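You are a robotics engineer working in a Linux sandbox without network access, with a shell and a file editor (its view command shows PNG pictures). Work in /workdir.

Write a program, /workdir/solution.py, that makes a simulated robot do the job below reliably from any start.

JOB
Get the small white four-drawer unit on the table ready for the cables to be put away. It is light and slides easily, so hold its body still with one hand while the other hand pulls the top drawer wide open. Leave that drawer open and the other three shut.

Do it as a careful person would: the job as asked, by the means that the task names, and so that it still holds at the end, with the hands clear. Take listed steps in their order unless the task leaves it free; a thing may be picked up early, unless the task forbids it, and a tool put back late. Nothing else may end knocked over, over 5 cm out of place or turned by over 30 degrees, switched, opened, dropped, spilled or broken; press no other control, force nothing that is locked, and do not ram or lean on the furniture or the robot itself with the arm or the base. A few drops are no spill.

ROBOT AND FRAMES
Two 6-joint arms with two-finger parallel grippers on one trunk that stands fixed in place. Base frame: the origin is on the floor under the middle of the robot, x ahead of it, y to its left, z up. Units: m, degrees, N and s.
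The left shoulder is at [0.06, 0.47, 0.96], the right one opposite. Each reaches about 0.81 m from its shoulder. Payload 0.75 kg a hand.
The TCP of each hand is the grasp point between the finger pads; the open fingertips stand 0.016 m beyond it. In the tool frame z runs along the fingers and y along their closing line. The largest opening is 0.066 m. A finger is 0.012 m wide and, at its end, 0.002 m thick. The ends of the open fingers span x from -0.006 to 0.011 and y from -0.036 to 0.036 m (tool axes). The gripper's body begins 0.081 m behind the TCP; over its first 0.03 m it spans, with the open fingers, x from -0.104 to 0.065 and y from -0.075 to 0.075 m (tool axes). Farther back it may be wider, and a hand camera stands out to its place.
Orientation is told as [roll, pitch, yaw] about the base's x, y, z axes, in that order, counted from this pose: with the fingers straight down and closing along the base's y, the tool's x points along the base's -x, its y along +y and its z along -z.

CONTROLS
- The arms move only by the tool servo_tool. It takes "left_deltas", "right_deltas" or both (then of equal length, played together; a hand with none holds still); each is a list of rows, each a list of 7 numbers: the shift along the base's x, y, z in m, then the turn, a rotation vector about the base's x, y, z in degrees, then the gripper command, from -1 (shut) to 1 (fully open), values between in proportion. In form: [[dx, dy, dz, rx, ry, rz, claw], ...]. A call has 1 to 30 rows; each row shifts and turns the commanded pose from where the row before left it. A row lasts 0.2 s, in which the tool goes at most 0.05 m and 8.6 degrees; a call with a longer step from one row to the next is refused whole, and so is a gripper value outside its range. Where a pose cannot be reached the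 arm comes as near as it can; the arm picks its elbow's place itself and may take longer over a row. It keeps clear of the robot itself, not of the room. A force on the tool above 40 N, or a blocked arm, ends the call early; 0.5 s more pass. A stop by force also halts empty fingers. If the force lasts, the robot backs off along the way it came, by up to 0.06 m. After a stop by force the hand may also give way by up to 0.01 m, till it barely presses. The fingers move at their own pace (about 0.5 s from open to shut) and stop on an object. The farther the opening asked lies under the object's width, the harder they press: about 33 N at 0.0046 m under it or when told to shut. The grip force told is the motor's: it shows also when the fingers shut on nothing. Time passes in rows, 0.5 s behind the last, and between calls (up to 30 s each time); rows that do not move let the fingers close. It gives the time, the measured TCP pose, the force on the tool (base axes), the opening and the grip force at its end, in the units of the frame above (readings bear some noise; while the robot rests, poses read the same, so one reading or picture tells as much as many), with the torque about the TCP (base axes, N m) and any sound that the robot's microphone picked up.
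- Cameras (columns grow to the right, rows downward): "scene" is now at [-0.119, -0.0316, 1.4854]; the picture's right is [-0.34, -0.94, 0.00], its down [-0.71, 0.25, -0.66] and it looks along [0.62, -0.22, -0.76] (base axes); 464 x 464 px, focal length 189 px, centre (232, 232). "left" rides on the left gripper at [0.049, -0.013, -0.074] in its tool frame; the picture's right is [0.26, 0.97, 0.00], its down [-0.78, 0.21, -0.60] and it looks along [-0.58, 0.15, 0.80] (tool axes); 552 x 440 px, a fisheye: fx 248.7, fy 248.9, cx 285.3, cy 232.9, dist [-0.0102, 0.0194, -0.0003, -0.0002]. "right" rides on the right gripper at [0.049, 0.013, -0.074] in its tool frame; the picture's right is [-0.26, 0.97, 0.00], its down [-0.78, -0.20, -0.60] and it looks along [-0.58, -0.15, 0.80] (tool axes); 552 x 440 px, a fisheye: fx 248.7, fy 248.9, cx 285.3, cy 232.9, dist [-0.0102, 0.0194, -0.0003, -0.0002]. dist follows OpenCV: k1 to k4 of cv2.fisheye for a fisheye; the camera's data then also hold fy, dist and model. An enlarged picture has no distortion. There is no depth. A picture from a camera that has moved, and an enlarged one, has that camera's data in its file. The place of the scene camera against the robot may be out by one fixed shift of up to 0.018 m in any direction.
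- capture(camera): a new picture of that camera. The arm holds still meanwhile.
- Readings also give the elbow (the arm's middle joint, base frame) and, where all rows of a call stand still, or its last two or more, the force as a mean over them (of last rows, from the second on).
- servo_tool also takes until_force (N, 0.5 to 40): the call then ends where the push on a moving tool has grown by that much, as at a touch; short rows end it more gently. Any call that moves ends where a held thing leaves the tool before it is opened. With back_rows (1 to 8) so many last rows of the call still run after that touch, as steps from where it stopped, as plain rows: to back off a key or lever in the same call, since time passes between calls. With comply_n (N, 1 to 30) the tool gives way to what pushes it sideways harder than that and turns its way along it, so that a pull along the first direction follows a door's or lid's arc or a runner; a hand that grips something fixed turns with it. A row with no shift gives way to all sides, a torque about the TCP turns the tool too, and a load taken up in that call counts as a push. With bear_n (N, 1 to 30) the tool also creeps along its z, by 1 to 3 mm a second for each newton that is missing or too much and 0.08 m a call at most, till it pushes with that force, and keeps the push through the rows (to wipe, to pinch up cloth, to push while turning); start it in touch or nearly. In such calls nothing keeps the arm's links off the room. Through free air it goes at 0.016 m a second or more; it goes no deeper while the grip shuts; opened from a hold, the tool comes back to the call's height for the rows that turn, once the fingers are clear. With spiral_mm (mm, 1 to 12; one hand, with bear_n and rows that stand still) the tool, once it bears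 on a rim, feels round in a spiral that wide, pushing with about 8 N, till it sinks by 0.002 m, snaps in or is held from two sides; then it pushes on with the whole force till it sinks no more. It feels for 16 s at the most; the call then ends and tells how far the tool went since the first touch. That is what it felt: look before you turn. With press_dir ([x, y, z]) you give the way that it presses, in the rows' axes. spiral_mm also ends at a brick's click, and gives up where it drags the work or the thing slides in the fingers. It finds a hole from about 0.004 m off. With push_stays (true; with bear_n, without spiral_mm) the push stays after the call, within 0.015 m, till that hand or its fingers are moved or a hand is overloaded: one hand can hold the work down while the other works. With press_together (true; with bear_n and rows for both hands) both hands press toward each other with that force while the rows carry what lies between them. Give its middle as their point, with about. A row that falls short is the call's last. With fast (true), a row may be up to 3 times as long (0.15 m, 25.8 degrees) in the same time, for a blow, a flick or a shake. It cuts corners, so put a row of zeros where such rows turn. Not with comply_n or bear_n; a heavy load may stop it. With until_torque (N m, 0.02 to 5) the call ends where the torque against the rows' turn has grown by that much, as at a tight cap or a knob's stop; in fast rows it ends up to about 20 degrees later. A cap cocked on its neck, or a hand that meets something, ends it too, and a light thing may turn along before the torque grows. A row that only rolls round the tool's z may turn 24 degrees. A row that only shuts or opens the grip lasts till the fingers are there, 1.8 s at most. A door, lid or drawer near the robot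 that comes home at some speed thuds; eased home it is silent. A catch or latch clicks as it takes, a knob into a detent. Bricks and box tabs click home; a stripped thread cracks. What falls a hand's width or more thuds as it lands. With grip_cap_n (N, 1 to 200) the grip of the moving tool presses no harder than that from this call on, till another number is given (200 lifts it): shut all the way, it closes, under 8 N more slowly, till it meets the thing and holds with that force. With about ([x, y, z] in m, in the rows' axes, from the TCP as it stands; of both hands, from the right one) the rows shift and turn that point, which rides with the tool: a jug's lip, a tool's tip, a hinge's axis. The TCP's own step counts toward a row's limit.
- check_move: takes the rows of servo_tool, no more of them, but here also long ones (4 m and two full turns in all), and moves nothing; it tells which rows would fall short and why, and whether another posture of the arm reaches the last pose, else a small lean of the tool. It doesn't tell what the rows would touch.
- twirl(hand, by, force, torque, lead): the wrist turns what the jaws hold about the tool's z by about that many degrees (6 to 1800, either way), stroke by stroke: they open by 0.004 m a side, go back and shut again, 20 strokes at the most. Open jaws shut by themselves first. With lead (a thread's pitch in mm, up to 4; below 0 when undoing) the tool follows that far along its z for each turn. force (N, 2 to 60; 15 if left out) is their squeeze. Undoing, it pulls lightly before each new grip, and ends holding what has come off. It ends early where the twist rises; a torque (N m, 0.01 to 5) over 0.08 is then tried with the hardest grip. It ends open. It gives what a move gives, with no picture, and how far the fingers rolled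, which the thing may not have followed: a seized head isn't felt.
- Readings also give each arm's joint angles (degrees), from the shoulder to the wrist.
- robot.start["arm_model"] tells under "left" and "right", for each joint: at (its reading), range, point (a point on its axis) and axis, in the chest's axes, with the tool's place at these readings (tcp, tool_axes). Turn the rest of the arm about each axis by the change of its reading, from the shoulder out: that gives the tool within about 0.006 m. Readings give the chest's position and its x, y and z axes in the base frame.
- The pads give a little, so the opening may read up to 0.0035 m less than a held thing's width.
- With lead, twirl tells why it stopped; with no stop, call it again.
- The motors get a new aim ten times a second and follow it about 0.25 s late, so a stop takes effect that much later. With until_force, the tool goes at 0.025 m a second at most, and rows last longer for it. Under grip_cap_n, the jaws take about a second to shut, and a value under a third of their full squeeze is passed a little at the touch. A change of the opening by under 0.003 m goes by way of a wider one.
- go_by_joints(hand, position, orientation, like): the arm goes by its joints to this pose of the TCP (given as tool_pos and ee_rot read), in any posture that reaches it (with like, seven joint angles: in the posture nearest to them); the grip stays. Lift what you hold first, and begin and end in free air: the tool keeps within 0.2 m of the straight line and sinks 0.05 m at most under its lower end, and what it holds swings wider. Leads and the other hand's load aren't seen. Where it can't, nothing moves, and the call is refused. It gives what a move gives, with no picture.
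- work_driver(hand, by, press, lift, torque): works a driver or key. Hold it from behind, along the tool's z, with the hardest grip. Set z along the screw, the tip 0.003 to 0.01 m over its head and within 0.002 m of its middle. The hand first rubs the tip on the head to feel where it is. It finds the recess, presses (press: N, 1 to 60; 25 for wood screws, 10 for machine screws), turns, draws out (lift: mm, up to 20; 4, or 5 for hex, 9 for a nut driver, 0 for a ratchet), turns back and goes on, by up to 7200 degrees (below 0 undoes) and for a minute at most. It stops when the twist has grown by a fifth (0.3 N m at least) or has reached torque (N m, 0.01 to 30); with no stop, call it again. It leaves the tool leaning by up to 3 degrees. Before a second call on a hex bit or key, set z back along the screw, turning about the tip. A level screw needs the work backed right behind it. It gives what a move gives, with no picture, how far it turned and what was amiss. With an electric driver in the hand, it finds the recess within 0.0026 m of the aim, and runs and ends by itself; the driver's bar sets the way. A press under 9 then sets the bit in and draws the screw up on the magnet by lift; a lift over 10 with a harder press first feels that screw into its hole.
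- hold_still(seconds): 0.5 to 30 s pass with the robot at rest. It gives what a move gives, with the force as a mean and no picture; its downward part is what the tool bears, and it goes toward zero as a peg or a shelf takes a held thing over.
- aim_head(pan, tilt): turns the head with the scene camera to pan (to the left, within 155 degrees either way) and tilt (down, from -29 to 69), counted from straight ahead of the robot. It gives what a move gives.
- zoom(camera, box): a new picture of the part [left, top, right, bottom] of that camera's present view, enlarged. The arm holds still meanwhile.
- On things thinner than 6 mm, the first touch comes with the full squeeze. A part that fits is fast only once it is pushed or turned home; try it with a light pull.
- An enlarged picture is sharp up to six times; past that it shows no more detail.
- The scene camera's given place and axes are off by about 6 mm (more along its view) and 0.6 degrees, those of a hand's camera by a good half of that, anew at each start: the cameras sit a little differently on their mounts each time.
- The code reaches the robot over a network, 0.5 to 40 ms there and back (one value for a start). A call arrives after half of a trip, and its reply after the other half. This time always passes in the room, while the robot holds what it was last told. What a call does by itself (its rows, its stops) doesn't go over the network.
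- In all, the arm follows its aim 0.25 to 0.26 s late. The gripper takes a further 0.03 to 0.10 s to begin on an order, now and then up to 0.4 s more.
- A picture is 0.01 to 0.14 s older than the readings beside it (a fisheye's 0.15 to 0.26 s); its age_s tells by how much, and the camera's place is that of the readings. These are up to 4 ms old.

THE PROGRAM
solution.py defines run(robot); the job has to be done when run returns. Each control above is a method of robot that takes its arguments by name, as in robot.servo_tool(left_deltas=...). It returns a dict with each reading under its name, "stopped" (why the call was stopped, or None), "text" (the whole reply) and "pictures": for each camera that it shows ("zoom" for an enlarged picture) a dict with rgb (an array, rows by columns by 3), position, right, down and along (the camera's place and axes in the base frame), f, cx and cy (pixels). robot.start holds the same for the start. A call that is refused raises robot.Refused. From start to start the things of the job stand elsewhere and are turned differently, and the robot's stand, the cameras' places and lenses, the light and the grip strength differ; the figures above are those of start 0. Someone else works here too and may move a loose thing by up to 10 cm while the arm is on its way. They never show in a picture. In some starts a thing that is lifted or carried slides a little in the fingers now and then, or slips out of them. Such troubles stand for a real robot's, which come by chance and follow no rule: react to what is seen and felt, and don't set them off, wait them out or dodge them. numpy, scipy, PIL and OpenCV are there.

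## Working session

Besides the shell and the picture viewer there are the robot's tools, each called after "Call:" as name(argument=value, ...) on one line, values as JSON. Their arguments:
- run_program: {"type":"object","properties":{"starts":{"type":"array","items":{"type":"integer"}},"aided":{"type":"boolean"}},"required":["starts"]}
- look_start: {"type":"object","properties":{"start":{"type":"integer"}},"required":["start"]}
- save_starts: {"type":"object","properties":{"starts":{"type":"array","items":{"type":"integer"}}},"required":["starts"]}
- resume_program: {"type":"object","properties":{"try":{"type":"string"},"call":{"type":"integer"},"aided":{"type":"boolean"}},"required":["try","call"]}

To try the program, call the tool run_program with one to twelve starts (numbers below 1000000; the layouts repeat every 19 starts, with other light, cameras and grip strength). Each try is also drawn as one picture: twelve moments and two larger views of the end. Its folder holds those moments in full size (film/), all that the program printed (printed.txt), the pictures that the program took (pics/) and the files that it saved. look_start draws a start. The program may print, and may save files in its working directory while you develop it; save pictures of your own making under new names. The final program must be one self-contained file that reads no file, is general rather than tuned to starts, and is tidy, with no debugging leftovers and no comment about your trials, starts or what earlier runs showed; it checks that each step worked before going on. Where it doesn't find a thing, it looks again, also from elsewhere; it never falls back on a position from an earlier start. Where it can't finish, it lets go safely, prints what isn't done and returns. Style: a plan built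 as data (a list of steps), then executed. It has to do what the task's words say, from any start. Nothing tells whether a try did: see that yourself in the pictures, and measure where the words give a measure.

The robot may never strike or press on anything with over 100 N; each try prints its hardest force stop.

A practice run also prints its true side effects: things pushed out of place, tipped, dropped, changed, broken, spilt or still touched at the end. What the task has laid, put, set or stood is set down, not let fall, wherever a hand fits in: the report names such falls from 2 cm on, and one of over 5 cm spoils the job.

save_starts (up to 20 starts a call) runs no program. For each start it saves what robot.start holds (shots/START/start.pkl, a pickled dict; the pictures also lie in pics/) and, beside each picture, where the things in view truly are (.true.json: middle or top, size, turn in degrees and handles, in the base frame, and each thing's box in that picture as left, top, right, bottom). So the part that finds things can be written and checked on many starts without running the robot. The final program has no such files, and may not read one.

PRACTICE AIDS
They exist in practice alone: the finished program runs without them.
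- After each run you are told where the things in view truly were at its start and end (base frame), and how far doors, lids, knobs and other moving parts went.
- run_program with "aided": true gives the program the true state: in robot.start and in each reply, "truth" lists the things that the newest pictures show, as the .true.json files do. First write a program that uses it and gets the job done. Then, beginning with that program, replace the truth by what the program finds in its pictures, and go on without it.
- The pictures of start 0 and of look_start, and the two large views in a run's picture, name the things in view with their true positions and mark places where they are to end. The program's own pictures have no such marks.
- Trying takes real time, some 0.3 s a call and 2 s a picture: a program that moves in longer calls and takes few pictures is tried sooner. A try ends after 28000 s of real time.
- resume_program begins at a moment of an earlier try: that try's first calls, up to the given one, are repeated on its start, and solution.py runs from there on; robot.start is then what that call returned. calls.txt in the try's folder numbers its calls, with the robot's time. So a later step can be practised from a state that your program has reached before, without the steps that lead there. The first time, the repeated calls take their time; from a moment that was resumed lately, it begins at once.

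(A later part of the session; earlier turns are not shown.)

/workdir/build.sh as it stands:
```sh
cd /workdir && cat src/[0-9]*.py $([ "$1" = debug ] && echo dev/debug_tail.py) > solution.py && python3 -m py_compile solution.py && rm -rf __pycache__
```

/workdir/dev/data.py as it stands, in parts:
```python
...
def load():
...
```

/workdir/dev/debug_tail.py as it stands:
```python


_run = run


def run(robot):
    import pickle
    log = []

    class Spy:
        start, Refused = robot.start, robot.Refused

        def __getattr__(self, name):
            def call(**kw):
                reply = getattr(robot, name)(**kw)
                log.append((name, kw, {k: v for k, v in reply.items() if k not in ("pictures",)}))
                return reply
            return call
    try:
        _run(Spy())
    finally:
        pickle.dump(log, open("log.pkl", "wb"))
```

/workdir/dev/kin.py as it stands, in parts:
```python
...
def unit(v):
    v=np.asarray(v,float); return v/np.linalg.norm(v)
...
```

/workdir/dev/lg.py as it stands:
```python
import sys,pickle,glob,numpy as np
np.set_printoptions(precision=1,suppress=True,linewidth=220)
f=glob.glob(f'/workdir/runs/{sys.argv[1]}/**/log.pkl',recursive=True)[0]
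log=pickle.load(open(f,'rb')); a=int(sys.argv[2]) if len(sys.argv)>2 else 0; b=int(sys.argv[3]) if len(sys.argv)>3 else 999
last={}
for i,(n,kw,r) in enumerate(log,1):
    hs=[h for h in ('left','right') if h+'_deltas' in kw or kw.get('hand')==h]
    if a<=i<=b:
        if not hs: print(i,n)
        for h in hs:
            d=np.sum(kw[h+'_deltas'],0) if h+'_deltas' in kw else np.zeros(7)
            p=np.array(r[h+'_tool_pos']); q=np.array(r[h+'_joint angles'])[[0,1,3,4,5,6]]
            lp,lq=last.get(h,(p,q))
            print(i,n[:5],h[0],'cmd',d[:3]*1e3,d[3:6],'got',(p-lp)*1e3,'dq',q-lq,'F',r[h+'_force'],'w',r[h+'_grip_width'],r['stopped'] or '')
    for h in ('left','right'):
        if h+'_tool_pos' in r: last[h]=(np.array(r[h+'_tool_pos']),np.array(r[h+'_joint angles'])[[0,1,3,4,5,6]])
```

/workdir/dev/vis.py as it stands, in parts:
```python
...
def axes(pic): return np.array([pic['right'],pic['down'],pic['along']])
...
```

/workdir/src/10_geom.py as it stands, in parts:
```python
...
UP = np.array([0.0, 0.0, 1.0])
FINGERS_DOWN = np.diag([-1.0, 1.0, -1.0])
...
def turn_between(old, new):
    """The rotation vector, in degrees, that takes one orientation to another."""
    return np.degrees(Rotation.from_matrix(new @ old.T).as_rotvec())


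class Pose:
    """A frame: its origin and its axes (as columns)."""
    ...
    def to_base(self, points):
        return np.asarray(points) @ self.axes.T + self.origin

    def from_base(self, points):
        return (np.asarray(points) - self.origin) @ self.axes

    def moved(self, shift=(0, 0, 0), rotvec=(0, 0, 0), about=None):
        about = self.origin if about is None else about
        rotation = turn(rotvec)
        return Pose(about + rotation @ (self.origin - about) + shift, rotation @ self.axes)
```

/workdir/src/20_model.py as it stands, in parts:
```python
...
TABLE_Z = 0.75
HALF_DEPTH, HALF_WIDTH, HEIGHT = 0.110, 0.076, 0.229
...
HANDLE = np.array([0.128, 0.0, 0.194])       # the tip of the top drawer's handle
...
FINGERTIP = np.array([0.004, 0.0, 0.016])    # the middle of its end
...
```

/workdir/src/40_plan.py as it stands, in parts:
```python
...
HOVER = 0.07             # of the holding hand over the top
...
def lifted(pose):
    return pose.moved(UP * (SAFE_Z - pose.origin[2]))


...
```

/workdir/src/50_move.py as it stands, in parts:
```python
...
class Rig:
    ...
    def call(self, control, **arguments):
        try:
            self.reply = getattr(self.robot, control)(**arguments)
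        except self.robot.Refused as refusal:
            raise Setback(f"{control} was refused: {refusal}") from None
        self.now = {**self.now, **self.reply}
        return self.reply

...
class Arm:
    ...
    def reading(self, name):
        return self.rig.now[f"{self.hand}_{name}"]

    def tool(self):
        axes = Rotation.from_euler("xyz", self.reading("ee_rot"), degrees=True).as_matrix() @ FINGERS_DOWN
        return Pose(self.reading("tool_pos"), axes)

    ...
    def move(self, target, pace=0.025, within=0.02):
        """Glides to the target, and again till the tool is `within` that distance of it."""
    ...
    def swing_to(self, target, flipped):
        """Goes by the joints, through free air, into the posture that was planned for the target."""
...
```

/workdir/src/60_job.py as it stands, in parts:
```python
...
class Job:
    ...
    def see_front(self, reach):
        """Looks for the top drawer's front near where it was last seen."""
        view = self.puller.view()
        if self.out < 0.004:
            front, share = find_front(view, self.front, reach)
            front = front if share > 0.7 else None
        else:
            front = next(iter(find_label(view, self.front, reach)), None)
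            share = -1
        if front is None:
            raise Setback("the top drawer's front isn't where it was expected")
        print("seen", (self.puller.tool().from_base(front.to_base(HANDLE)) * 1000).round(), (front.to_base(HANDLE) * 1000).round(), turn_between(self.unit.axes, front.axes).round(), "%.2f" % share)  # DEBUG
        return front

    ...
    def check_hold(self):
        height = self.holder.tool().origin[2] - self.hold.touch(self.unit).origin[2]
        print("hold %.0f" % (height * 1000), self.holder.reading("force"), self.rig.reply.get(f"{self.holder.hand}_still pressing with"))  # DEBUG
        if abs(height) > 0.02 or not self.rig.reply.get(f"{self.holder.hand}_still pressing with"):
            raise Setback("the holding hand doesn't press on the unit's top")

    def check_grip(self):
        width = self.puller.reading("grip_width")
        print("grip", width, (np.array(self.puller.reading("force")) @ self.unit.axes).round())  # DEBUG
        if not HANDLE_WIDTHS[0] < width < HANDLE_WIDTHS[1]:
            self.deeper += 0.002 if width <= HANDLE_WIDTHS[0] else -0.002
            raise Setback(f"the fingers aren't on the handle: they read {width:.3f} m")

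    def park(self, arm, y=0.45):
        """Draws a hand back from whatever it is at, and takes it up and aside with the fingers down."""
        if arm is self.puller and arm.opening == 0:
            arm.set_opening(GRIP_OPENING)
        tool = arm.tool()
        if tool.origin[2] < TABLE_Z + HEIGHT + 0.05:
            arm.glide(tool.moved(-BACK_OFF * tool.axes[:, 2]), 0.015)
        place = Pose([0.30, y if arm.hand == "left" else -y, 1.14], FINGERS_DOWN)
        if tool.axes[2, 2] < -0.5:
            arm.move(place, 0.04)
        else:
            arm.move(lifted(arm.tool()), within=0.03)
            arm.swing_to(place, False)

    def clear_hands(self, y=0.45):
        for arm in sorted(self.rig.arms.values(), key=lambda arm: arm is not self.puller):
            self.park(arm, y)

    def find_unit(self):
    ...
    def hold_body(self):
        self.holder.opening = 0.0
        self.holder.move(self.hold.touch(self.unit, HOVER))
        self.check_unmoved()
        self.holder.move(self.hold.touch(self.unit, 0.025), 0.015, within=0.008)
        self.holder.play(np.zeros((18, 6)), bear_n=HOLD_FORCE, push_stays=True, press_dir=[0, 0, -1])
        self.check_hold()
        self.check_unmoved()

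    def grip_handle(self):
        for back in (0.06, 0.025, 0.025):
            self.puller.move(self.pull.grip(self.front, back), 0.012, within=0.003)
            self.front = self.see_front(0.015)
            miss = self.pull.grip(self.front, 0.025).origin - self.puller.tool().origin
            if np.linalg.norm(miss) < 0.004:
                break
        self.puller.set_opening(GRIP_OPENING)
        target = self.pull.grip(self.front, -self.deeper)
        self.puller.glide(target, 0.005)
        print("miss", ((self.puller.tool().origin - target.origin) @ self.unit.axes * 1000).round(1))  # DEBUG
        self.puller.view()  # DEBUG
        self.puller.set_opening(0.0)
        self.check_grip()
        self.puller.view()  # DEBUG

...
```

Call:
run_program(starts=[1,4,16,7,13,3])

```text
start 1: the program ran to its end; ended at 59 s after 41 calls; force stops 0; side effects: none; picture: runs/010_start1/film.png
truly, at the start (base frame, m): mini drawer unit middle [0.409, 0.028, 0.864], turned 3.0 degrees; top mini drawer middle [0.41, 0.009, 0.927], slid to 0.0 (shut 0.0, open 0.15); second mini drawer middle [0.41, 0.009, 0.874], slid to 0.0 (shut 0.0, open 0.15); third mini drawer middle [0.41, 0.009, 0.822], slid to 0.0 (shut 0.0, open 0.15); bottom mini drawer middle [0.41, 0.009, 0.769], slid to 0.0 (shut 0.0, open 0.15)
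truly, at the end (base frame, m): mini drawer unit middle [0.398, 0.045, 0.864], turned 4.0 degrees; top mini drawer middle [0.399, 0.026, 0.927], slid to 0.0 (shut 0.0, open 0.15)
truly, parts that move: top mini drawer slides from 0 (shut) to 150 (open) mm: 0 at the start, 0 to 0 on the way, 0 at the end; second mini drawer slides from 0 (shut) to 150 (open) mm: 0 at the start, 0 to 0.1 on the way, 0.1 at the end; third mini drawer slides from 0 (shut) to 150 (open) mm: 0 at the start, 0 to 0.2 on the way, 0.1 at the end; bottom mini drawer slides from 0 (shut) to 150 (open) mm: 0 at the start, 0 to 0.3 on the way, 0.1 at the end
unit [0.402 0.014] -86.9 0.86 right 0 1 (-0.02, 0) 30
seen [ -3.   2. 153.] [412. -98. 950.] [-0.  1. -1.] 0.90
seen [ -3.   2. 154.] [412. -98. 950.] [-1.  1. -1.] 0.92
hold 2 [5.2, -7.5, 18.1] 12
seen [ -6.   2. 152.] [415. -99. 950.] [-1.  1. -1.] 0.96
seen [ 4. -2. 63.] [ 415. -101.  947.] [ 0.  1. -2.] 0.96
seen [ 6.  1. 32.] [ 415. -100.  947.] [-1.  1. -2.] 0.96
miss [ 0.3 -0.5 -0.2]
grip 0.0086 [  6. -12.   5.]
hold 2 [1.7, -2.2, 18.9] None
SETBACK the holding hand doesn't press on the unit's top

start 4: the program ran to its end; ended at 62 s after 43 calls; force stops 0; side effects: none; picture: runs/010_start4/film.png
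truly, at the start (base frame, m): mini drawer unit middle [0.459, -0.013, 0.864], turned 39.0 degrees; top mini drawer middle [0.471, -0.027, 0.927], slid to 0.0 (shut 0.0, open 0.15); second mini drawer middle [0.471, -0.027, 0.874], slid to 0.0 (shut 0.0, open 0.15); third mini drawer middle [0.471, -0.027, 0.822], slid to 0.0 (shut 0.0, open 0.15); bottom mini drawer middle [0.471, -0.027, 0.769], slid to 0.0 (shut 0.0, open 0.15); beige cable middle [0.594, 0.216, 0.753]; thick white cable usb-a plug middle [0.619, 0.219, 0.754], turned -88.0 degrees; beige cable usb-c plug middle [0.577, 0.303, 0.753], turned -104.0 degrees; black phone middle [0.644, -0.23, 0.754], turned 82.0 degrees
truly, at the end (base frame, m): mini drawer unit middle [0.444, 0.005, 0.864], turned 39.0 degrees; top mini drawer middle [0.456, -0.01, 0.927], slid to 0.0001 (shut 0.0, open 0.15); grey cable middle [0.489, 0.429, 0.753]
truly, parts that move: top mini drawer slides from 0 (shut) to 150 (open) mm: 0 at the start, 0 to 0.1 on the way, 0.1 at the end; second mini drawer slides from 0 (shut) to 150 (open) mm: 0 at the start, 0 to 0.1 on the way, 0.1 at the end; third mini drawer slides from 0 (shut) to 150 (open) mm: 0 at the start, 0 to 0.2 on the way, 0.2 at the end; bottom mini drawer slides from 0 (shut) to 150 (open) mm: 0 at the start, 0 to 0.3 on the way, 0.1 at the end; station power switch turns from -12 (shut) to 12 (open) degrees: -12 at the start, -12 to -12 on the way, -12 at the end
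unit [ 0.462 -0.02 ] -50.7 0.88 right -50 -1 (-0.04, 0) 30
seen [-105.    9.  112.] [ 527. -106.  937.] [ 0. -0. -0.] 0.80
seen [-106.    8.  113.] [ 526. -106.  937.] [-0. -1. -0.] 0.80
hold -5 [6.7, -7.8, 16.9] 12
seen [-104.    7.  112.] [ 528. -108.  937.] [ 0. -1. -0.] 0.77
seen [12. -4. 71.] [ 529. -112.  942.] [ 1. -1.  2.] 0.98
seen [11. -2. 39.] [ 531. -112.  942.] [ 1. -1.  2.] 0.91
miss [-0.5 -1.  -1.1]
grip 0.0091 [ -4. -14.   6.]
hold -6 [4.2, -2.2, 17.9] None
SETBACK the holding hand doesn't press on the unit's top

start 16: the program ran to its end; ended at 62 s after 41 calls; force stops 0; side effects: drawer unit was pushed out of place; picture: runs/010_start16/film.png
truly, at the start (base frame, m): mini drawer unit middle [0.404, 0.057, 0.864], turned -91.0 degrees; top mini drawer middle [0.385, 0.057, 0.927], slid to 0.0 (shut 0.0, open 0.15); second mini drawer middle [0.385, 0.057, 0.874], slid to 0.0 (shut 0.0, open 0.15); third mini drawer middle [0.385, 0.057, 0.822], slid to 0.0 (shut 0.0, open 0.15); bottom mini drawer middle [0.385, 0.057, 0.769], slid to 0.0 (shut 0.0, open 0.15); beige cable usb-a plug middle [0.504, 0.338, 0.754], turned 132.0 degrees; beige cable middle [0.594, 0.266, 0.753]; beige cable usb-c plug middle [0.577, 0.353, 0.753], turned -104.0 degrees; thick white cable usb-a plug middle [0.619, 0.269, 0.754], turned -88.0 degrees; thick white cable usb-c plug middle [0.597, 0.38, 0.753], turned -42.0 degrees; grey cable middle [0.489, 0.479, 0.753]; ivory cable middle [0.552, 0.447, 0.752]; thick white cable middle [0.654, 0.284, 0.754]; ivory cable usb-a plug middle [0.639, 0.348, 0.754], turned -106.0 degrees
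truly, at the end (base frame, m): mini drawer unit middle [0.377, -0.039, 0.864], turned -89.0 degrees; top mini drawer middle [0.358, -0.039, 0.927], slid to 0.0001 (shut 0.0, open 0.15); grey cable middle [0.489, 0.479, 0.753]; beige cable usb-a plug middle [0.504, 0.338, 0.754], turned 132.0 degrees
truly, parts that move: top mini drawer slides from 0 (shut) to 150 (open) mm: 0 at the start, 0 to 0.1 on the way, 0.1 at the end; second mini drawer slides from 0 (shut) to 150 (open) mm: 0 at the start, 0 to 0 on the way, 0 at the end; third mini drawer slides from 0 (shut) to 150 (open) mm: 0 at the start, 0 to 0 on the way, 0 at the end; bottom mini drawer slides from 0 (shut) to 150 (open) mm: 0 at the start, 0 to 0.1 on the way, 0.1 at the end
unit [0.393 0.067] 179.0 0.92 left -35 -1 (0, 0) 40
seen [-61.   4. 133.] [275.  60. 944.] [-2.  1. -0.] 0.81
seen [-62.   4. 134.] [276.  60. 944.] [-2.  1. -0.] 0.85
hold 3 [6.7, 10.1, 15.2] 12
seen [-65.   4. 133.] [277.  63. 944.] [-2.  1. -1.] 0.85
seen [11. -0. 73.] [278.  63. 944.] [-2. -1. -1.] 0.92
seen [ 8. -2. 38.] [280.  64. 944.] [-2.  0. -1.] 0.94
miss [ 1.3 -2.4 -2.1]
grip 0.0092 [ 4. -8.  4.]
hold 2 [3.8, 6.9, 16.7] None
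SETBACK the holding hand doesn't press on the unit's top

start 7: the program ran to its end; ended at 63 s after 42 calls; force stops 0; side effects: none; picture: runs/010_start7/film.png
truly, at the start (base frame, m): mini drawer unit middle [0.453, 0.012, 0.864], turned 163.0 degrees; top mini drawer middle [0.458, 0.03, 0.927], slid to 0.0 (shut 0.0, open 0.15); second mini drawer middle [0.458, 0.03, 0.874], slid to 0.0 (shut 0.0, open 0.15); third mini drawer middle [0.458, 0.03, 0.822], slid to 0.0 (shut 0.0, open 0.15); bottom mini drawer middle [0.458, 0.03, 0.769], slid to 0.0 (shut 0.0, open 0.15); beige cable usb-a plug middle [0.503, 0.338, 0.754], turned 132.0 degrees; grey cable middle [0.489, 0.479, 0.753]; beige cable usb-c plug middle [0.577, 0.353, 0.753], turned -104.0 degrees; ivory cable middle [0.552, 0.448, 0.752]; beige cable middle [0.594, 0.266, 0.753]
truly, at the end (base frame, m): mini drawer unit middle [0.429, -0.022, 0.864], turned 161.0 degrees; top mini drawer middle [0.437, -0.001, 0.927], slid to 0.0034 (shut 0.0, open 0.15); grey cable middle [0.489, 0.479, 0.753]; beige cable usb-a plug middle [0.503, 0.338, 0.754], turned 132.0 degrees
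truly, parts that move: top mini drawer slides from 0 (shut) to 150 (open) mm: 0 at the start, 0 to 3.4 on the way, 3.4 at the end; second mini drawer slides from 0 (shut) to 150 (open) mm: 0 at the start, 0 to 0.2 on the way, 0.1 at the end; third mini drawer slides from 0 (shut) to 150 (open) mm: 0 at the start, 0 to 0.5 on the way, 0.5 at the end; bottom mini drawer slides from 0 (shut) to 150 (open) mm: 0 at the start, 0 to 0.7 on the way, 0.7 at the end
unit [0.451 0.035] 73.7 0.80 left 25 1 (-0.06, 0) 30
seen [-59.   6. 151.] [472. 133. 950.] [-1. -3. -1.] 0.88
seen [-59.   7. 151.] [472. 133. 950.] [-1. -3. -2.] 0.86
hold 2 [6.9, 7.8, 17.4] 12
seen [-55.   7. 150.] [476. 135. 951.] [-1. -3. -4.] 0.92
seen [12.  0. 74.] [478. 131. 953.] [-1. -3. -4.] 0.92
seen [ 9. -2. 35.] [479. 130. 952.] [-3. -3. -3.] 0.96
miss [ 0.2  1.9 -1.6]
grip 0.0091 [ 2. 10.  5.]
hold 2 [4.1, 3.9, 18.3] None
SETBACK the holding hand doesn't press on the unit's top

start 13: the program ran to its end; ended at 59 s after 42 calls; force stops 0; side effects: drawer unit was pushed out of place; picture: runs/010_start13/film.png
truly, at the start (base frame, m): mini drawer unit middle [0.414, -0.065, 0.864], turned -31.0 degrees; top mini drawer middle [0.404, -0.081, 0.927], slid to 0.0 (shut 0.0, open 0.15); grey cable middle [0.539, 0.429, 0.753]; thin white cable middle [0.56, 0.557, 0.752]; thin white cable usb-c plug middle [0.527, 0.608, 0.753], turned 4.0 degrees; grey cable usb-a plug middle [0.566, 0.571, 0.754], turned -88.0 degrees; ivory cable middle [0.602, 0.398, 0.752]; second mini drawer middle [0.404, -0.081, 0.874], slid to 0.0 (shut 0.0, open 0.15); ivory cable usb-c plug middle [0.631, 0.549, 0.753], turned 27.0 degrees; third mini drawer middle [0.404, -0.081,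 0.822], slid to 0.0 (shut 0.0, open 0.15); grey cable usb-c plug middle [0.677, 0.479, 0.753], turned 131.0 degrees; beige cable usb-c plug middle [0.627, 0.303, 0.753], turned -104.0 degrees; thick white cable usb-c plug middle [0.647, 0.33, 0.753], turned -42.0 degrees; thin white cable usb-a plug middle [0.711, 0.575, 0.754], turned 177.0 degrees; ivory cable usb-a plug middle [0.689, 0.298, 0.754], turned -106.0 degrees; bottom mini drawer middle [0.404, -0.081, 0.769], slid to 0.0 (shut 0.0, open 0.15)
truly, at the end (base frame, m): mini drawer unit middle [0.392, -0.019, 0.864], turned -23.0 degrees; top mini drawer middle [0.384, -0.037, 0.927], slid to 0.0009 (shut 0.0, open 0.15)
truly, parts that move: top mini drawer slides from 0 (shut) to 150 (open) mm: 0 at the start, 0 to 0.9 on the way, 0.9 at the end; second mini drawer slides from 0 (shut) to 150 (open) mm: 0 at the start, 0 to 0 on the way, 0 at the end; third mini drawer slides from 0 (shut) to 150 (open) mm: 0 at the start, 0 to 0.1 on the way, 0 at the end; bottom mini drawer slides from 0 (shut) to 150 (open) mm: 0 at the start, 0 to 0.1 on the way, 0 at the end
unit [ 0.426 -0.066] -121.2 0.82 right 20 1 (-0.04, 0) 40
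seen [-20.   2. 132.] [ 342. -173.  947.] [-0. -0. -0.] 0.96
seen [-21.   1. 132.] [ 342. -173.  947.] [-1. -0.  0.] 0.90
hold 7 [6.4, -8.7, 17.0] 12
seen [-23.   1. 131.] [ 344. -175.  947.] [-1. -0.  0.] 0.96
seen [ 7.  1. 74.] [ 346. -170.  945.] [-0. -0.  1.] 0.94
seen [ 8.  2. 33.] [ 347. -170.  945.] [-0. -0.  2.] 0.92
miss [ 0.7 -1.2 -2.3]
grip 0.0091 [12. -4.  5.]
hold 6 [3.2, -3.7, 15.7] None
SETBACK the holding hand doesn't press on the unit's top

start 3: the program ran to its end; ended at 66 s after 47 calls; force stops 0; side effects: drawer unit was pushed out of place; picture: runs/010_start3/film.png
truly, at the start (base frame, m): mini drawer unit middle [0.491, 0.012, 0.864], turned -104.0 degrees; top mini drawer middle [0.473, 0.017, 0.927], slid to 0.0 (shut 0.0, open 0.15); second mini drawer middle [0.473, 0.017, 0.874], slid to 0.0 (shut 0.0, open 0.15); third mini drawer middle [0.473, 0.017, 0.822], slid to 0.0 (shut 0.0, open 0.15); beige cable usb-a plug middle [0.503, 0.288, 0.754], turned 132.0 degrees; bottom mini drawer middle [0.473, 0.017, 0.769], slid to 0.0 (shut 0.0, open 0.15); beige cable usb-c plug middle [0.577, 0.303, 0.753], turned -104.0 degrees; beige cable middle [0.594, 0.216, 0.753]; grey cable middle [0.489, 0.429, 0.753]; ivory cable middle [0.552, 0.398, 0.752]; thick white cable usb-a plug middle [0.619, 0.219, 0.754], turned -88.0 degrees; ivory cable usb-a plug middle [0.639, 0.298, 0.754], turned -106.0 degrees; thick white cable middle [0.654, 0.234, 0.754]
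truly, at the end (base frame, m): mini drawer unit middle [0.453, -0.049, 0.864], turned -101.0 degrees; top mini drawer middle [0.434, -0.045, 0.927], slid to 0.0 (shut 0.0, open 0.15); grey cable middle [0.489, 0.429, 0.753]; thin white cable middle [0.51, 0.557, 0.752]
truly, parts that move: top mini drawer slides from 0 (shut) to 150 (open) mm: 0 at the start, 0 to 0 on the way, 0 at the end; second mini drawer slides from 0 (shut) to 150 (open) mm: 0 at the start, 0 to 0.4 on the way, 0.4 at the end; third mini drawer slides from 0 (shut) to 150 (open) mm: 0 at the start, 0 to 0.4 on the way, 0.4 at the end; bottom mini drawer slides from 0 (shut) to 150 (open) mm: 0 at the start, 0 to 0.8 on the way, 0.8 at the end
unit [0.466 0.005] 165.3 0.83 left -15 -1 (0, 0) 40
seen [-41.  16. 153.] [365.  43. 933.] [-2. -2. -1.] 0.98
seen [-41.  17. 152.] [365.  44. 933.] [-2. -2. -1.] 0.98
hold 2 [10.5, 10.6, 17.0] 12
seen [-44.  16. 152.] [366.  46. 933.] [-2. -2. -1.] 0.94
seen [ 3. -3. 73.] [372.  46. 936.] [-1. -1.  0.] 0.88
seen [ 4. -1. 36.] [376.  46. 938.] [-1.  2. -0.] 0.88
seen [ 7. -0. 34.] [376.  47. 938.] [-1.  3. -0.] 0.98
miss [2.2 3.1 1.6]
grip 0.009 [ 7. -6.  2.]
hold 2 [5.8, 5.0, 18.0] None
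SETBACK the holding hand doesn't press on the unit's top
```

```bash
cd /workdir && python3 dev/lg.py 010_start16 12 41 | grep -v -e hold_ -e capture; python3 - <<'EOF'
import pickle
log=pickle.load(open('/workdir/runs/010_start16/log.pkl','rb'))
print([(i,n[:4]) for i,(n,kw,r) in enumerate(log,1) if 'right_still pressing with' in r])
print([k for k in log[-2][2]], [k for k in log[13][2]])
EOF
```

```text
13 servo r cmd [103.5 506.6 -95. ] [ 18.7 -35.4  54.6] got [100.7 502.9 -98.9] dq [ 53.4  49.6 -35.2  -1.1 -52.7  -3.9] F [-12.1, -17.4, -6.6] w 0.0 
16 servo r cmd [ -2.1  -5.3 -27.4] [ 1.  -0.9 -0.5] got [ -1.2  -1.7 -45.8] dq [ 0.   0.   8.5  0.1 -8.1  0. ] F [12.2, 18.7, 2.6] w 0.0 
17 servo r cmd [ 2.4  1.4 19.3] [ 1.7 -1.5 -0.3] got [2.9 0.2 9.8] dq [ 0.  -0.6 -0.4 -0.9 -0.4  0.7] F [3.0, 3.9, -5.7] w 0.0 
18 servo r cmd [0. 0. 0.] [0. 0. 0.] got [  1.9   0.9 -19.3] dq [  0.   -1.5   8.7  -0.4 -12.5   0.2] F [6.7, 10.1, 15.2] w 0.0 
21 servo l cmd [96.  27.9  5. ] [-2.5  1.7 -0.4] got [93.9 25.4 -3. ] dq [-20.   -3.2   8.5 -20.    4.4  10. ] F [-1.5, -9.8, -12.3] w 0.0663 
24 servo l cmd [ 28.9 -25.8  -9. ] [ 1.3 -2.5 -0.7] got [ 28.2 -21.8  -2.1] dq [-6.4  3.6 -4.8 -7.   0.9 -0.6] F [-2.6, 9.8, 5.4] w 0.0663 
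27 servo l cmd [0. 0. 0.] [0. 0. 0.] got [ 0.3 -1.5  0.5] dq [-0.3  0.   0.  -0.7  0.   0. ] F [-2.3, 3.8, 4.5] w 0.0269 
28 servo l cmd [ 21.7 -12.8   0.7] [0.3 1.4 0.7] got [ 20.3 -10.5  -0.1] dq [-3.5  0.3 -3.2 -2.   4.  -1. ] F [-4.1, 9.9, 4.5] w 0.0269 
31 servo l cmd [0. 0. 0.] [0. 0. 0.] got [ 0.  -1.4  2. ] dq [ 0.  -0.1 -0.2 -0.1  0.1 -1.1] F [-4.0, 8.4, 4.3] w 0.0092 
34 servo l cmd [0. 0. 0.] [0. 0. 0.] got [ 1.4  1.6 -1.5] dq [ 0.   0.1 -0.1  0.8  0.1  0.4] F [-1.2, 10.9, 6.7] w 0.0267 
35 servo l cmd [-42.5  33.9   9. ] [-1.4 -0.1  0.1] got [-41.6  30.2   0.1] dq [ 8.1 -3.   7.5  7.2 -5.1  1.8] F [1.9, -11.1, -11.5] w 0.0267 
36 servo l cmd [ -0.9   0.7 221.9] [-0.6  0.2 -0.4] got [ -2.4  -2.1 218.4] dq [  0.4 -36.7 -15.2  21.6  25.9 -49.4] F [-0.7, -1.5, -10.0] w 0.0267 
37 go_by l cmd [0. 0. 0.] [0. 0. 0.] got [ 70.5 340.  -30.4] dq [-82.1  -0.5 -32.9 -72.9 158.2 -23. ] F [0.6, -1.2, -9.8] w 0.0267 
38 servo r cmd [-21.8 -33.6  26.9] [-0.9  0.5 -0. ] got [-21.6 -33.3   0.4] dq [ 0.  -6.4  8.4 -0.3  1.8  0.2] F [9.3, 11.8, 7.0] w 0.0 
39 servo r cmd [ -76.8 -473.1  127.9] [-21.5  41.  -54.3] got [ -81.6 -473.6  133.4] dq [-53.1 -40.2  12.5   1.1  72.1   3.3] F [-9.3, -1.3, -9.0] w 0.0 
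41 zoom
[(18, 'serv'), (19, 'hold'), (21, 'serv'), (22, 'hold'), (24, 'serv'), (25, 'hold'), (27, 'serv'), (28, 'serv'), (29, 'hold'), (31, 'serv'), (32, 'hold'), (34, 'serv'), (35, 'serv'), (36, 'serv'), (37, 'go_b')]
['stopped', 'text', 'taken'] ['stopped', 'text', 'clock', 'left_tool_pos', 'left_ee_rot', 'left_force', 'left_mean force', 'left_ft_torque', 'left_grip_width', 'left_finger_force', 'left_joint angles', 'left_elbow', 'right_tool_pos', 'right_ee_rot', 'right_force', 'right_mean force', 'right_ft_torque', 'right_grip_width', 'right_finger_force', 'right_joint angles', 'right_elbow', 'chest position', 'chest axes', 'head pan, tilt']
```

View /workdir/runs/010_start16/film.png

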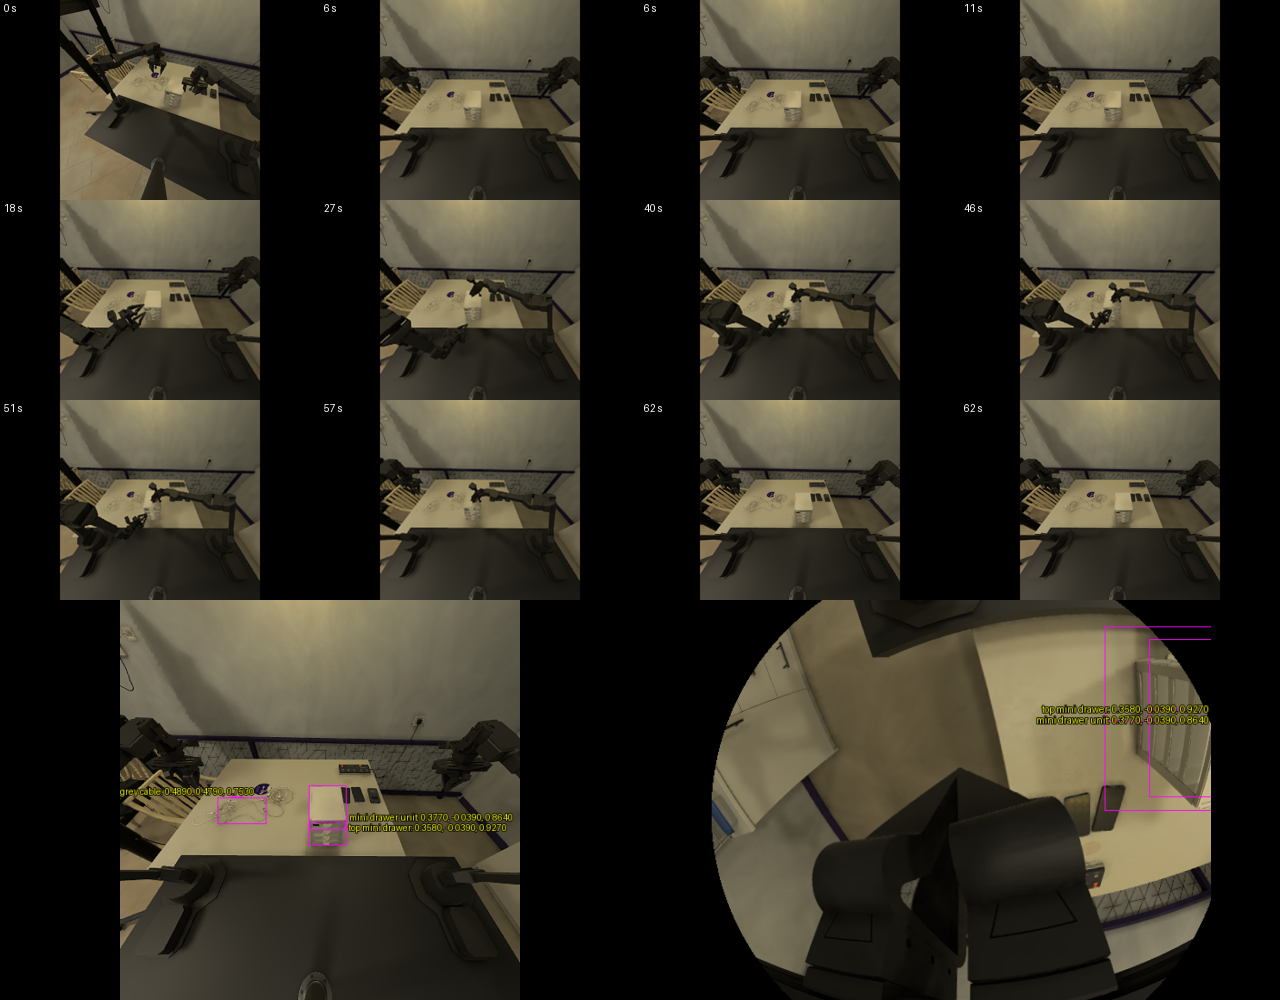

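```bash
cd /workdir && python3 - <<'EOF'
p='/workdir/src/50_move.py'; s=open(p).read()
s=s.replace('''            self.reply = getattr(self.robot, control)(**arguments)''','''            reply = getattr(self.robot, control)(**arguments)''')
s=s.replace('''        self.now = {**self.now, **self.reply}
        return self.reply''','''        if "left_tool_pos" in reply:
            self.now = reply
        return reply''')
s=s.replace('''        return self.rig.now[f"{self.hand}_{name}"]''','''        return self.rig.now.get(f"{self.hand}_{name}")''')
open(p,'w').write(s)
p='/workdir/src/60_job.py'; s=open(p).read()
s=s.replace('''        print("hold %.0f" % (height * 1000), self.holder.reading("force"), self.rig.reply.get(f"{self.holder.hand}_still pressing with"))  # DEBUG
''','')
s=s.replace('''self.rig.reply.get(f"{self.holder.hand}_still pressing with")''','''self.holder.reading("still pressing with")''')
a=s.index('        tool = arm.tool()\n        if tool.origin[2] <'); b=s.index('    def clear_hands')
s=s[:a]+'''        tool = arm.tool()
        rise = TABLE_Z + HEIGHT + HOVER - tool.to_base(FINGERTIP)[2]
        place = Pose([0.30, y if arm.hand == "left" else -y, 1.14], FINGERS_DOWN)
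        if tool.axes[2, 2] < -0.5:
            if rise > 0.03:
                arm.move(tool.moved(rise * UP), 0.01, within=0.015)
            arm.move(place, 0.04, within=0.03)
        else:
            if rise > 0:
                arm.move(tool.moved(-0.03 * tool.axes[:, 2]), 0.01)
            arm.move(lifted(arm.tool()), within=0.03)
            arm.swing_to(place, False)

'''+s[b:]
s=s.replace("0.015, within=0.008)","0.015, within=0.012)")
s=s.replace('''        print("seen", (self.puller.tool().from_base(front.to_base(HANDLE)) * 1000).round(), (front.to_base(HANDLE) * 1000).round(), turn_between(self.unit.axes, front.axes).round(), "%.2f" % share)  # DEBUG
''','''        print("%.2f" % share, end=" ")  # DEBUG
''')
s=s.replace('''        print("grip", width, (np.array(self.puller.reading("force")) @ self.unit.axes).round())  # DEBUG
''','''        print("w%.0f" % (width * 1e4), end=" ")  # DEBUG
''').replace(".round(1))  # DEBUG",".round(1), end=' ')  # DEBUG")
open(p,'w').write(s)
EOF
sh build.sh debug
```

```text
(no output)
```

Call:
run_program(starts=[21,22,23,24,25,26,28,32,35,36])

```text
start 21: the program ran to its end; ended at 79 s after 52 calls; force stops 0; side effects: none; picture: runs/011_start21/film.png
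truly, at the start (base frame, m): mini drawer unit middle [0.499, 0.042, 0.864], turned -109.0 degrees; top mini drawer middle [0.481, 0.048, 0.927], slid to 0.0 (shut 0.0, open 0.15); second mini drawer middle [0.481, 0.048, 0.874], slid to 0.0 (shut 0.0, open 0.15); third mini drawer middle [0.481, 0.048, 0.822], slid to 0.0 (shut 0.0, open 0.15); bottom mini drawer middle [0.481, 0.048, 0.769], slid to 0.0 (shut 0.0, open 0.15); beige cable usb-a plug middle [0.504, 0.388, 0.754], turned 132.0 degrees
truly, at the end (base frame, m): mini drawer unit middle [0.502, 0.043, 0.864], turned -111.0 degrees; top mini drawer middle [0.348, 0.1, 0.927], slid to 0.145 (shut 0.0, open 0.15); grey cable middle [0.489, 0.529, 0.753]; beige cable usb-a plug middle [0.504, 0.388, 0.754], turned 132.0 degrees
truly, parts that move: top mini drawer slides from 0 (shut) to 150 (open) mm: 0 at the start, 0 to 145 on the way, 145 at the end; second mini drawer slides from 0 (shut) to 150 (open) mm: 0 at the start, 0 to 0 on the way, 0 at the end; third mini drawer slides from 0 (shut) to 150 (open) mm: 0 at the start, 0 to 0.3 on the way, 0.3 at the end; bottom mini drawer slides from 0 (shut) to 150 (open) mm: 0 at the start, 0 to 0.8 on the way, 0.8 at the end
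unit [0.513 0.019] 158.5 0.77 left 0 -1 (0, 0.03) 40
0.78 0.92 0.82 0.96 0.90 miss [ 0.3  1.  -1.3] w89 w89 w89 w89 -1.00 out 134

start 22: the program ran to its end; ended at 82 s after 56 calls; force stops 0; side effects: none; picture: runs/011_start22/film.png
truly, at the start (base frame, m): mini drawer unit middle [0.491, 0.012, 0.864], turned -104.0 degrees; top mini drawer middle [0.473, 0.017, 0.927], slid to 0.0 (shut 0.0, open 0.15); second mini drawer middle [0.473, 0.017, 0.874], slid to 0.0 (shut 0.0, open 0.15); third mini drawer middle [0.473, 0.017, 0.822], slid to 0.0 (shut 0.0, open 0.15); bottom mini drawer middle [0.473, 0.017, 0.769], slid to 0.0 (shut 0.0, open 0.15); beige cable usb-a plug middle [0.504, 0.288, 0.754], turned 132.0 degrees; beige cable middle [0.594, 0.216, 0.753]; beige cable usb-c plug middle [0.577, 0.303, 0.753], turned -104.0 degrees; black phone middle [0.644, -0.231, 0.754], turned 82.0 degrees; grey cable middle [0.489, 0.429, 0.753]
truly, at the end (base frame, m): mini drawer unit middle [0.491, 0.012, 0.864], turned -105.0 degrees; top mini drawer middle [0.331, 0.055, 0.927], slid to 0.1466 (shut 0.0, open 0.15); grey cable middle [0.489, 0.429, 0.753]; thin white cable middle [0.51, 0.557, 0.752]; thin white cable usb-c plug middle [0.477, 0.608, 0.753], turned 4.0 degrees
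truly, parts that move: top mini drawer slides from 0 (shut) to 150 (open) mm: 0 at the start, 0 to 146.9 on the way, 146.6 at the end; second mini drawer slides from 0 (shut) to 150 (open) mm: 0 at the start, 0 to 0.2 on the way, 0.2 at the end; third mini drawer slides from 0 (shut) to 150 (open) mm: 0 at the start, 0 to 0.4 on the way, 0.4 at the end; bottom mini drawer slides from 0 (shut) to 150 (open) mm: 0 at the start, 0 to 1.2 on the way, 1.2 at the end
unit [0.512 0.004] 165.8 0.98 left -15 -1 (0, 0.03) 40
0.98 0.96 0.98 0.88 0.92 0.98 miss [0.5 1.4 1.7] w89 w89 w89 w89 -1.00 out 141

start 23: the program ran to its end; ended at 80 s after 52 calls; force stops 0; side effects: none; picture: runs/011_start23/film.png
truly, at the start (base frame, m): mini drawer unit middle [0.459, -0.013, 0.864], turned 39.0 degrees; top mini drawer middle [0.471, -0.027, 0.927], slid to 0.0 (shut 0.0, open 0.15); second mini drawer middle [0.471, -0.027, 0.874], slid to 0.0 (shut 0.0, open 0.15); third mini drawer middle [0.471, -0.027, 0.822], slid to 0.0 (shut 0.0, open 0.15); bottom mini drawer middle [0.471, -0.027, 0.769], slid to 0.0 (shut 0.0, open 0.15); black phone middle [0.644, -0.23, 0.754], turned 82.0 degrees; blue phone middle [0.653, -0.32, 0.754], turned 94.0 degrees; power bank middle [0.637, -0.427, 0.757], turned 88.0 degrees
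truly, at the end (base frame, m): mini drawer unit middle [0.459, -0.013, 0.864], turned 39.0 degrees; top mini drawer middle [0.563, -0.14, 0.927], slid to 0.1447 (shut 0.0, open 0.15); grey cable middle [0.489, 0.429, 0.753]
truly, parts that move: top mini drawer slides from 0 (shut) to 150 (open) mm: 0 at the start, 0 to 144.7 on the way, 144.7 at the end; second mini drawer slides from 0 (shut) to 150 (open) mm: 0 at the start, 0 to 0.1 on the way, 0.1 at the end; third mini drawer slides from 0 (shut) to 150 (open) mm: 0 at the start, 0 to 0.3 on the way, 0.3 at the end; bottom mini drawer slides from 0 (shut) to 150 (open) mm: 0 at the start, 0 to 0.5 on the way, -0 at the end; station power switch turns from -12 (shut) to 12 (open) degrees: -12 at the start, -12 to -12 on the way, -12 at the end
unit [ 0.457 -0.006] -50.9 0.90 right -45 -1 (-0.04, 0) 30
0.94 0.96 0.94 0.79 0.87 miss [ 2.6 -0.4 -1.3] w94 w90 w91 w91 -1.00 out 139

start 24: the program ran to its end; ended at 44 s after 25 calls; force stops 1, the hardest at 40 N; side effects: none; picture: runs/011_start24/film.png
truly, at the start (base frame, m): mini drawer unit middle [0.629, 0.032, 0.864], turned -35.0 degrees; top mini drawer middle [0.618, 0.017, 0.927], slid to 0.0 (shut 0.0, open 0.15); thin white cable usb-c plug middle [0.477, 0.658, 0.753], turned 4.0 degrees; grey cable usb-a plug middle [0.516, 0.621, 0.754], turned -88.0 degrees; thin white cable middle [0.51, 0.607, 0.752]; second mini drawer middle [0.618, 0.017, 0.874], slid to 0.0 (shut 0.0, open 0.15); ivory cable usb-c plug middle [0.581, 0.599, 0.753], turned 27.0 degrees; grey cable middle [0.489, 0.479, 0.753]; third mini drawer middle [0.618, 0.017, 0.822], slid to 0.0 (shut 0.0, open 0.15); black phone middle [0.644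, -0.18, 0.754], turned 82.0 degrees; bottom mini drawer middle [0.618, 0.017, 0.769], slid to 0.0 (shut 0.0, open 0.15); ivory cable middle [0.552, 0.448, 0.752]; thin white cable usb-a plug middle [0.661, 0.625, 0.754], turned 177.0 degrees; grey cable usb-c plug middle [0.627, 0.529, 0.753], turned 131.0 degrees
truly, at the end (base frame, m): mini drawer unit middle [0.627, 0.03, 0.864], turned -35.0 degrees; top mini drawer middle [0.616, 0.015, 0.927], slid to 0.0001 (shut 0.0, open 0.15); grey cable middle [0.489, 0.479, 0.753]
truly, parts that move: top mini drawer slides from 0 (shut) to 150 (open) mm: 0 at the start, 0 to 0.1 on the way, 0.1 at the end; second mini drawer slides from 0 (shut) to 150 (open) mm: 0 at the start, 0 to 0.1 on the way, 0.1 at the end; third mini drawer slides from 0 (shut) to 150 (open) mm: 0 at the start, 0 to 0.1 on the way, 0.1 at the end; bottom mini drawer slides from 0 (shut) to 150 (open) mm: 0 at the start, 0 to 0.1 on the way, 0.1 at the end
unit [0.627 0.044] -126.3 0.68 right 0 -1 (-0.02, -0.03) 48
1.00 0.93 SETBACK the left hand was stopped: stopped in row 5 (left hand): the force on the tool passed its limit at 40 N (the readings are from after the stop); the commanded pose is now the measured one

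start 25: the program ran to its end; ended at 81 s after 56 calls; force stops 0; side effects: none; picture: runs/011_start25/film.png
truly, at the start (base frame, m): mini drawer unit middle [0.369, 0.09, 0.864], turned 47.0 degrees; top mini drawer middle [0.383, 0.077, 0.927], slid to 0.0 (shut 0.0, open 0.15); second mini drawer middle [0.383, 0.077, 0.874], slid to 0.0 (shut 0.0, open 0.15); third mini drawer middle [0.383, 0.077, 0.822], slid to 0.0 (shut 0.0, open 0.15); bottom mini drawer middle [0.383, 0.077, 0.769], slid to 0.0 (shut 0.0, open 0.15)
truly, at the end (base frame, m): mini drawer unit middle [0.37, 0.088, 0.864], turned 46.0 degrees; top mini drawer middle [0.486, -0.025, 0.927], slid to 0.1428 (shut 0.0, open 0.15)
truly, parts that move: top mini drawer slides from 0 (shut) to 150 (open) mm: 0 at the start, 0 to 142.8 on the way, 142.8 at the end; second mini drawer slides from 0 (shut) to 150 (open) mm: 0 at the start, 0 to 0 on the way, 0 at the end; third mini drawer slides from 0 (shut) to 150 (open) mm: 0 at the start, 0 to 0 on the way, 0 at the end; bottom mini drawer slides from 0 (shut) to 150 (open) mm: 0 at the start, 0 to 0.1 on the way, 0 at the end
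unit [0.368 0.073] -43.9 0.95 right -40 -1 (-0.02, 0) 15
0.90 0.94 0.98 0.94 0.90 0.91 miss [0.4 0.8 0.2] w95 w94 w95 w95 -1.00 out 136

start 26: the program ran to its end; ended at 81 s after 52 calls; force stops 0; side effects: none; picture: runs/011_start26/film.png
truly, at the start (base frame, m): mini drawer unit middle [0.453, 0.012, 0.864], turned 163.0 degrees; top mini drawer middle [0.458, 0.03, 0.927], slid to 0.0 (shut 0.0, open 0.15); second mini drawer middle [0.458, 0.03, 0.874], slid to 0.0 (shut 0.0, open 0.15); third mini drawer middle [0.458, 0.03, 0.822], slid to 0.0 (shut 0.0, open 0.15); beige cable usb-a plug middle [0.504, 0.338, 0.754], turned 132.0 degrees; bottom mini drawer middle [0.458, 0.03, 0.769], slid to 0.0 (shut 0.0, open 0.15); beige cable middle [0.594, 0.266, 0.753]; beige cable usb-c plug middle [0.577, 0.353, 0.753], turned -104.0 degrees; thick white cable usb-a plug middle [0.619, 0.269, 0.754], turned -88.0 degrees; thick white cable usb-c plug middle [0.597, 0.38, 0.753], turned -42.0 degrees; grey cable middle [0.489, 0.479, 0.753]; ivory cable middle [0.552, 0.447, 0.752]; thick white cable middle [0.654, 0.284, 0.754]; ivory cable usb-a plug middle [0.639, 0.348, 0.754], turned -106.0 degrees
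truly, at the end (base frame, m): mini drawer unit middle [0.452, 0.012, 0.864], turned 163.0 degrees; top mini drawer middle [0.501, 0.167, 0.927], slid to 0.1442 (shut 0.0, open 0.15); grey cable middle [0.489, 0.479, 0.753]; beige cable usb-a plug middle [0.504, 0.338, 0.754], turned 132.0 degrees
truly, parts that move: top mini drawer slides from 0 (shut) to 150 (open) mm: 0 at the start, 0 to 144.2 on the way, 144.2 at the end; second mini drawer slides from 0 (shut) to 150 (open) mm: 0 at the start, 0 to 0.1 on the way, 0.1 at the end; third mini drawer slides from 0 (shut) to 150 (open) mm: 0 at the start, 0 to 0.2 on the way, 0.2 at the end; bottom mini drawer slides from 0 (shut) to 150 (open) mm: 0 at the start, 0 to 0.2 on the way, 0.2 at the end
unit [0.462 0.013] 73.1 0.76 left 25 1 (-0.04, 0) 30
0.94 0.86 0.90 0.92 0.98 miss [ 0.1 -0.3 -1. ] w87 w87 w87 w87 -1.00 out 138

start 28: the program ran to its end; ended at 81 s after 56 calls; force stops 0; side effects: none; picture: runs/011_start28/film.png
truly, at the start (base frame, m): mini drawer unit middle [0.574, 0.029, 0.864], turned 23.0 degrees; top mini drawer middle [0.581, 0.012, 0.927], slid to 0.0 (shut 0.0, open 0.15); thin white cable usb-c plug middle [0.527, 0.658, 0.753], turned 4.0 degrees; thin white cable middle [0.56, 0.607, 0.752]; grey cable usb-a plug middle [0.566, 0.621, 0.754], turned -88.0 degrees; second mini drawer middle [0.581, 0.012, 0.874], slid to 0.0 (shut 0.0, open 0.15); grey cable middle [0.539, 0.479, 0.753]; ivory cable usb-c plug middle [0.631, 0.599, 0.753], turned 27.0 degrees; third mini drawer middle [0.581, 0.012, 0.822], slid to 0.0 (shut 0.0, open 0.15); ivory cable middle [0.602, 0.448, 0.752]
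truly, at the end (base frame, m): mini drawer unit middle [0.574, 0.029, 0.864], turned 24.0 degrees; top mini drawer middle [0.64, -0.119, 0.927], slid to 0.1432 (shut 0.0, open 0.15)
truly, parts that move: top mini drawer slides from 0 (shut) to 150 (open) mm: 0 at the start, 0 to 143.2 on the way, 143.2 at the end; second mini drawer slides from 0 (shut) to 150 (open) mm: 0 at the start, 0 to 0.1 on the way, 0.1 at the end; third mini drawer slides from 0 (shut) to 150 (open) mm: 0 at the start, 0 to 0.2 on the way, 0.1 at the end; bottom mini drawer slides from 0 (shut) to 150 (open) mm: 0 at the start, 0 to 0.3 on the way, 0 at the end; station power switch turns from -12 (shut) to 12 (open) degrees: -12 at the start, -12 to -12 on the way, -12 at the end
unit [0.586 0.014] -67.2 0.91 right -50 -1 (-0.06, 0) 40
0.96 0.96 0.96 0.94 0.85 0.87 miss [-0.3  1.3  0.4] w93 w89 w89 w89 -1.00 out 141

start 32: the program ran to its end; ended at 74 s after 51 calls; force stops 0; side effects: none; picture: runs/011_start32/film.png
truly, at the start (base frame, m): mini drawer unit middle [0.414, -0.065, 0.864], turned -31.0 degrees; top mini drawer middle [0.404, -0.081, 0.927], slid to 0.0 (shut 0.0, open 0.15); second mini drawer middle [0.404, -0.081, 0.874], slid to 0.0 (shut 0.0, open 0.15); third mini drawer middle [0.404, -0.081, 0.822], slid to 0.0 (shut 0.0, open 0.15); bottom mini drawer middle [0.404, -0.081, 0.769], slid to 0.0 (shut 0.0, open 0.15)
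truly, at the end (base frame, m): mini drawer unit middle [0.415, -0.065, 0.864], turned -31.0 degrees; top mini drawer middle [0.329, -0.207, 0.927], slid to 0.1462 (shut 0.0, open 0.15)
truly, parts that move: top mini drawer slides from 0 (shut) to 150 (open) mm: 0 at the start, 0 to 146.5 on the way, 146.2 at the end; second mini drawer slides from 0 (shut) to 150 (open) mm: 0 at the start, 0 to 0 on the way, 0 at the end; third mini drawer slides from 0 (shut) to 150 (open) mm: 0 at the start, 0 to 0.1 on the way, 0 at the end; bottom mini drawer slides from 0 (shut) to 150 (open) mm: 0 at the start, 0 to 0.2 on the way, 0.1 at the end
unit [ 0.421 -0.068] -120.8 0.79 right 20 1 (-0.04, 0) 40
0.92 0.90 0.90 0.90 0.90 miss [ 1.5  0.9 -1.2] w88 w88 w88 w88 -1.00 out 145

start 35: the program ran to its end; ended at 82 s after 55 calls; force stops 0; side effects: none; picture: runs/011_start35/film.png
truly, at the start (base frame, m): mini drawer unit middle [0.404, 0.057, 0.864], turned -91.0 degrees; top mini drawer middle [0.385, 0.057, 0.927], slid to 0.0 (shut 0.0, open 0.15); second mini drawer middle [0.385, 0.057, 0.874], slid to 0.0 (shut 0.0, open 0.15); third mini drawer middle [0.385, 0.057, 0.822], slid to 0.0 (shut 0.0, open 0.15); bottom mini drawer middle [0.385, 0.057, 0.769], slid to 0.0 (shut 0.0, open 0.15)
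truly, at the end (base frame, m): mini drawer unit middle [0.404, 0.058, 0.864], turned -90.0 degrees; top mini drawer middle [0.241, 0.058, 0.927], slid to 0.1444 (shut 0.0, open 0.15); grey cable middle [0.489, 0.479, 0.753]; beige cable usb-a plug middle [0.504, 0.338, 0.754], turned 132.0 degrees
truly, parts that move: top mini drawer slides from 0 (shut) to 150 (open) mm: 0 at the start, 0 to 144.4 on the way, 144.4 at the end; second mini drawer slides from 0 (shut) to 150 (open) mm: 0 at the start, 0 to 0 on the way, 0 at the end; third mini drawer slides from 0 (shut) to 150 (open) mm: 0 at the start, 0 to 0.2 on the way, 0.2 at the end; bottom mini drawer slides from 0 (shut) to 150 (open) mm: 0 at the start, 0 to 1.3 on the way, 1.3 at the end
unit [0.397 0.053] 179.8 0.98 left -40 -1 (0, 0) 40
0.75 0.75 0.74 0.84 0.92 0.92 miss [-0.  -1.3 -2.6] w98 w93 w94 w94 -1.00 out 142

start 36: the program ran to its end; ended at 73 s after 51 calls; force stops 0; side effects: none; picture: runs/011_start36/film.png
truly, at the start (base frame, m): mini drawer unit middle [0.406, -0.16, 0.864], turned -165.0 degrees; top mini drawer middle [0.402, -0.142, 0.927], slid to 0.0 (shut 0.0, open 0.15); second mini drawer middle [0.402, -0.142, 0.874], slid to 0.0 (shut 0.0, open 0.15); third mini drawer middle [0.402, -0.142, 0.822], slid to 0.0 (shut 0.0, open 0.15); bottom mini drawer middle [0.402, -0.142, 0.769], slid to 0.0 (shut 0.0, open 0.15)
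truly, at the end (base frame, m): mini drawer unit middle [0.407, -0.159, 0.864], turned -165.0 degrees; top mini drawer middle [0.365, 0.002, 0.927], slid to 0.1473 (shut 0.0, open 0.15); second mini drawer middle [0.402, -0.141, 0.874], slid to 0.0 (shut 0.0, open 0.15); grey cable middle [0.539, 0.429, 0.753]
truly, parts that move: top mini drawer slides from 0 (shut) to 150 (open) mm: 0 at the start, 0 to 147.3 on the way, 147.3 at the end; second mini drawer slides from 0 (shut) to 150 (open) mm: 0 at the start, 0 to 0 on the way, 0 at the end; third mini drawer slides from 0 (shut) to 150 (open) mm: 0 at the start, 0 to 0.1 on the way, 0.1 at the end; bottom mini drawer slides from 0 (shut) to 150 (open) mm: 0 at the start, 0 to 0.3 on the way, 0.3 at the end
unit [ 0.41  -0.156] 105.1 0.93 left 0 -1 (-0.02, 0) 15
0.94 0.94 0.92 0.90 1.00 miss [ 0.4  0.1 -1.1] w92 w92 w92 w93 -1.00 out 139
```

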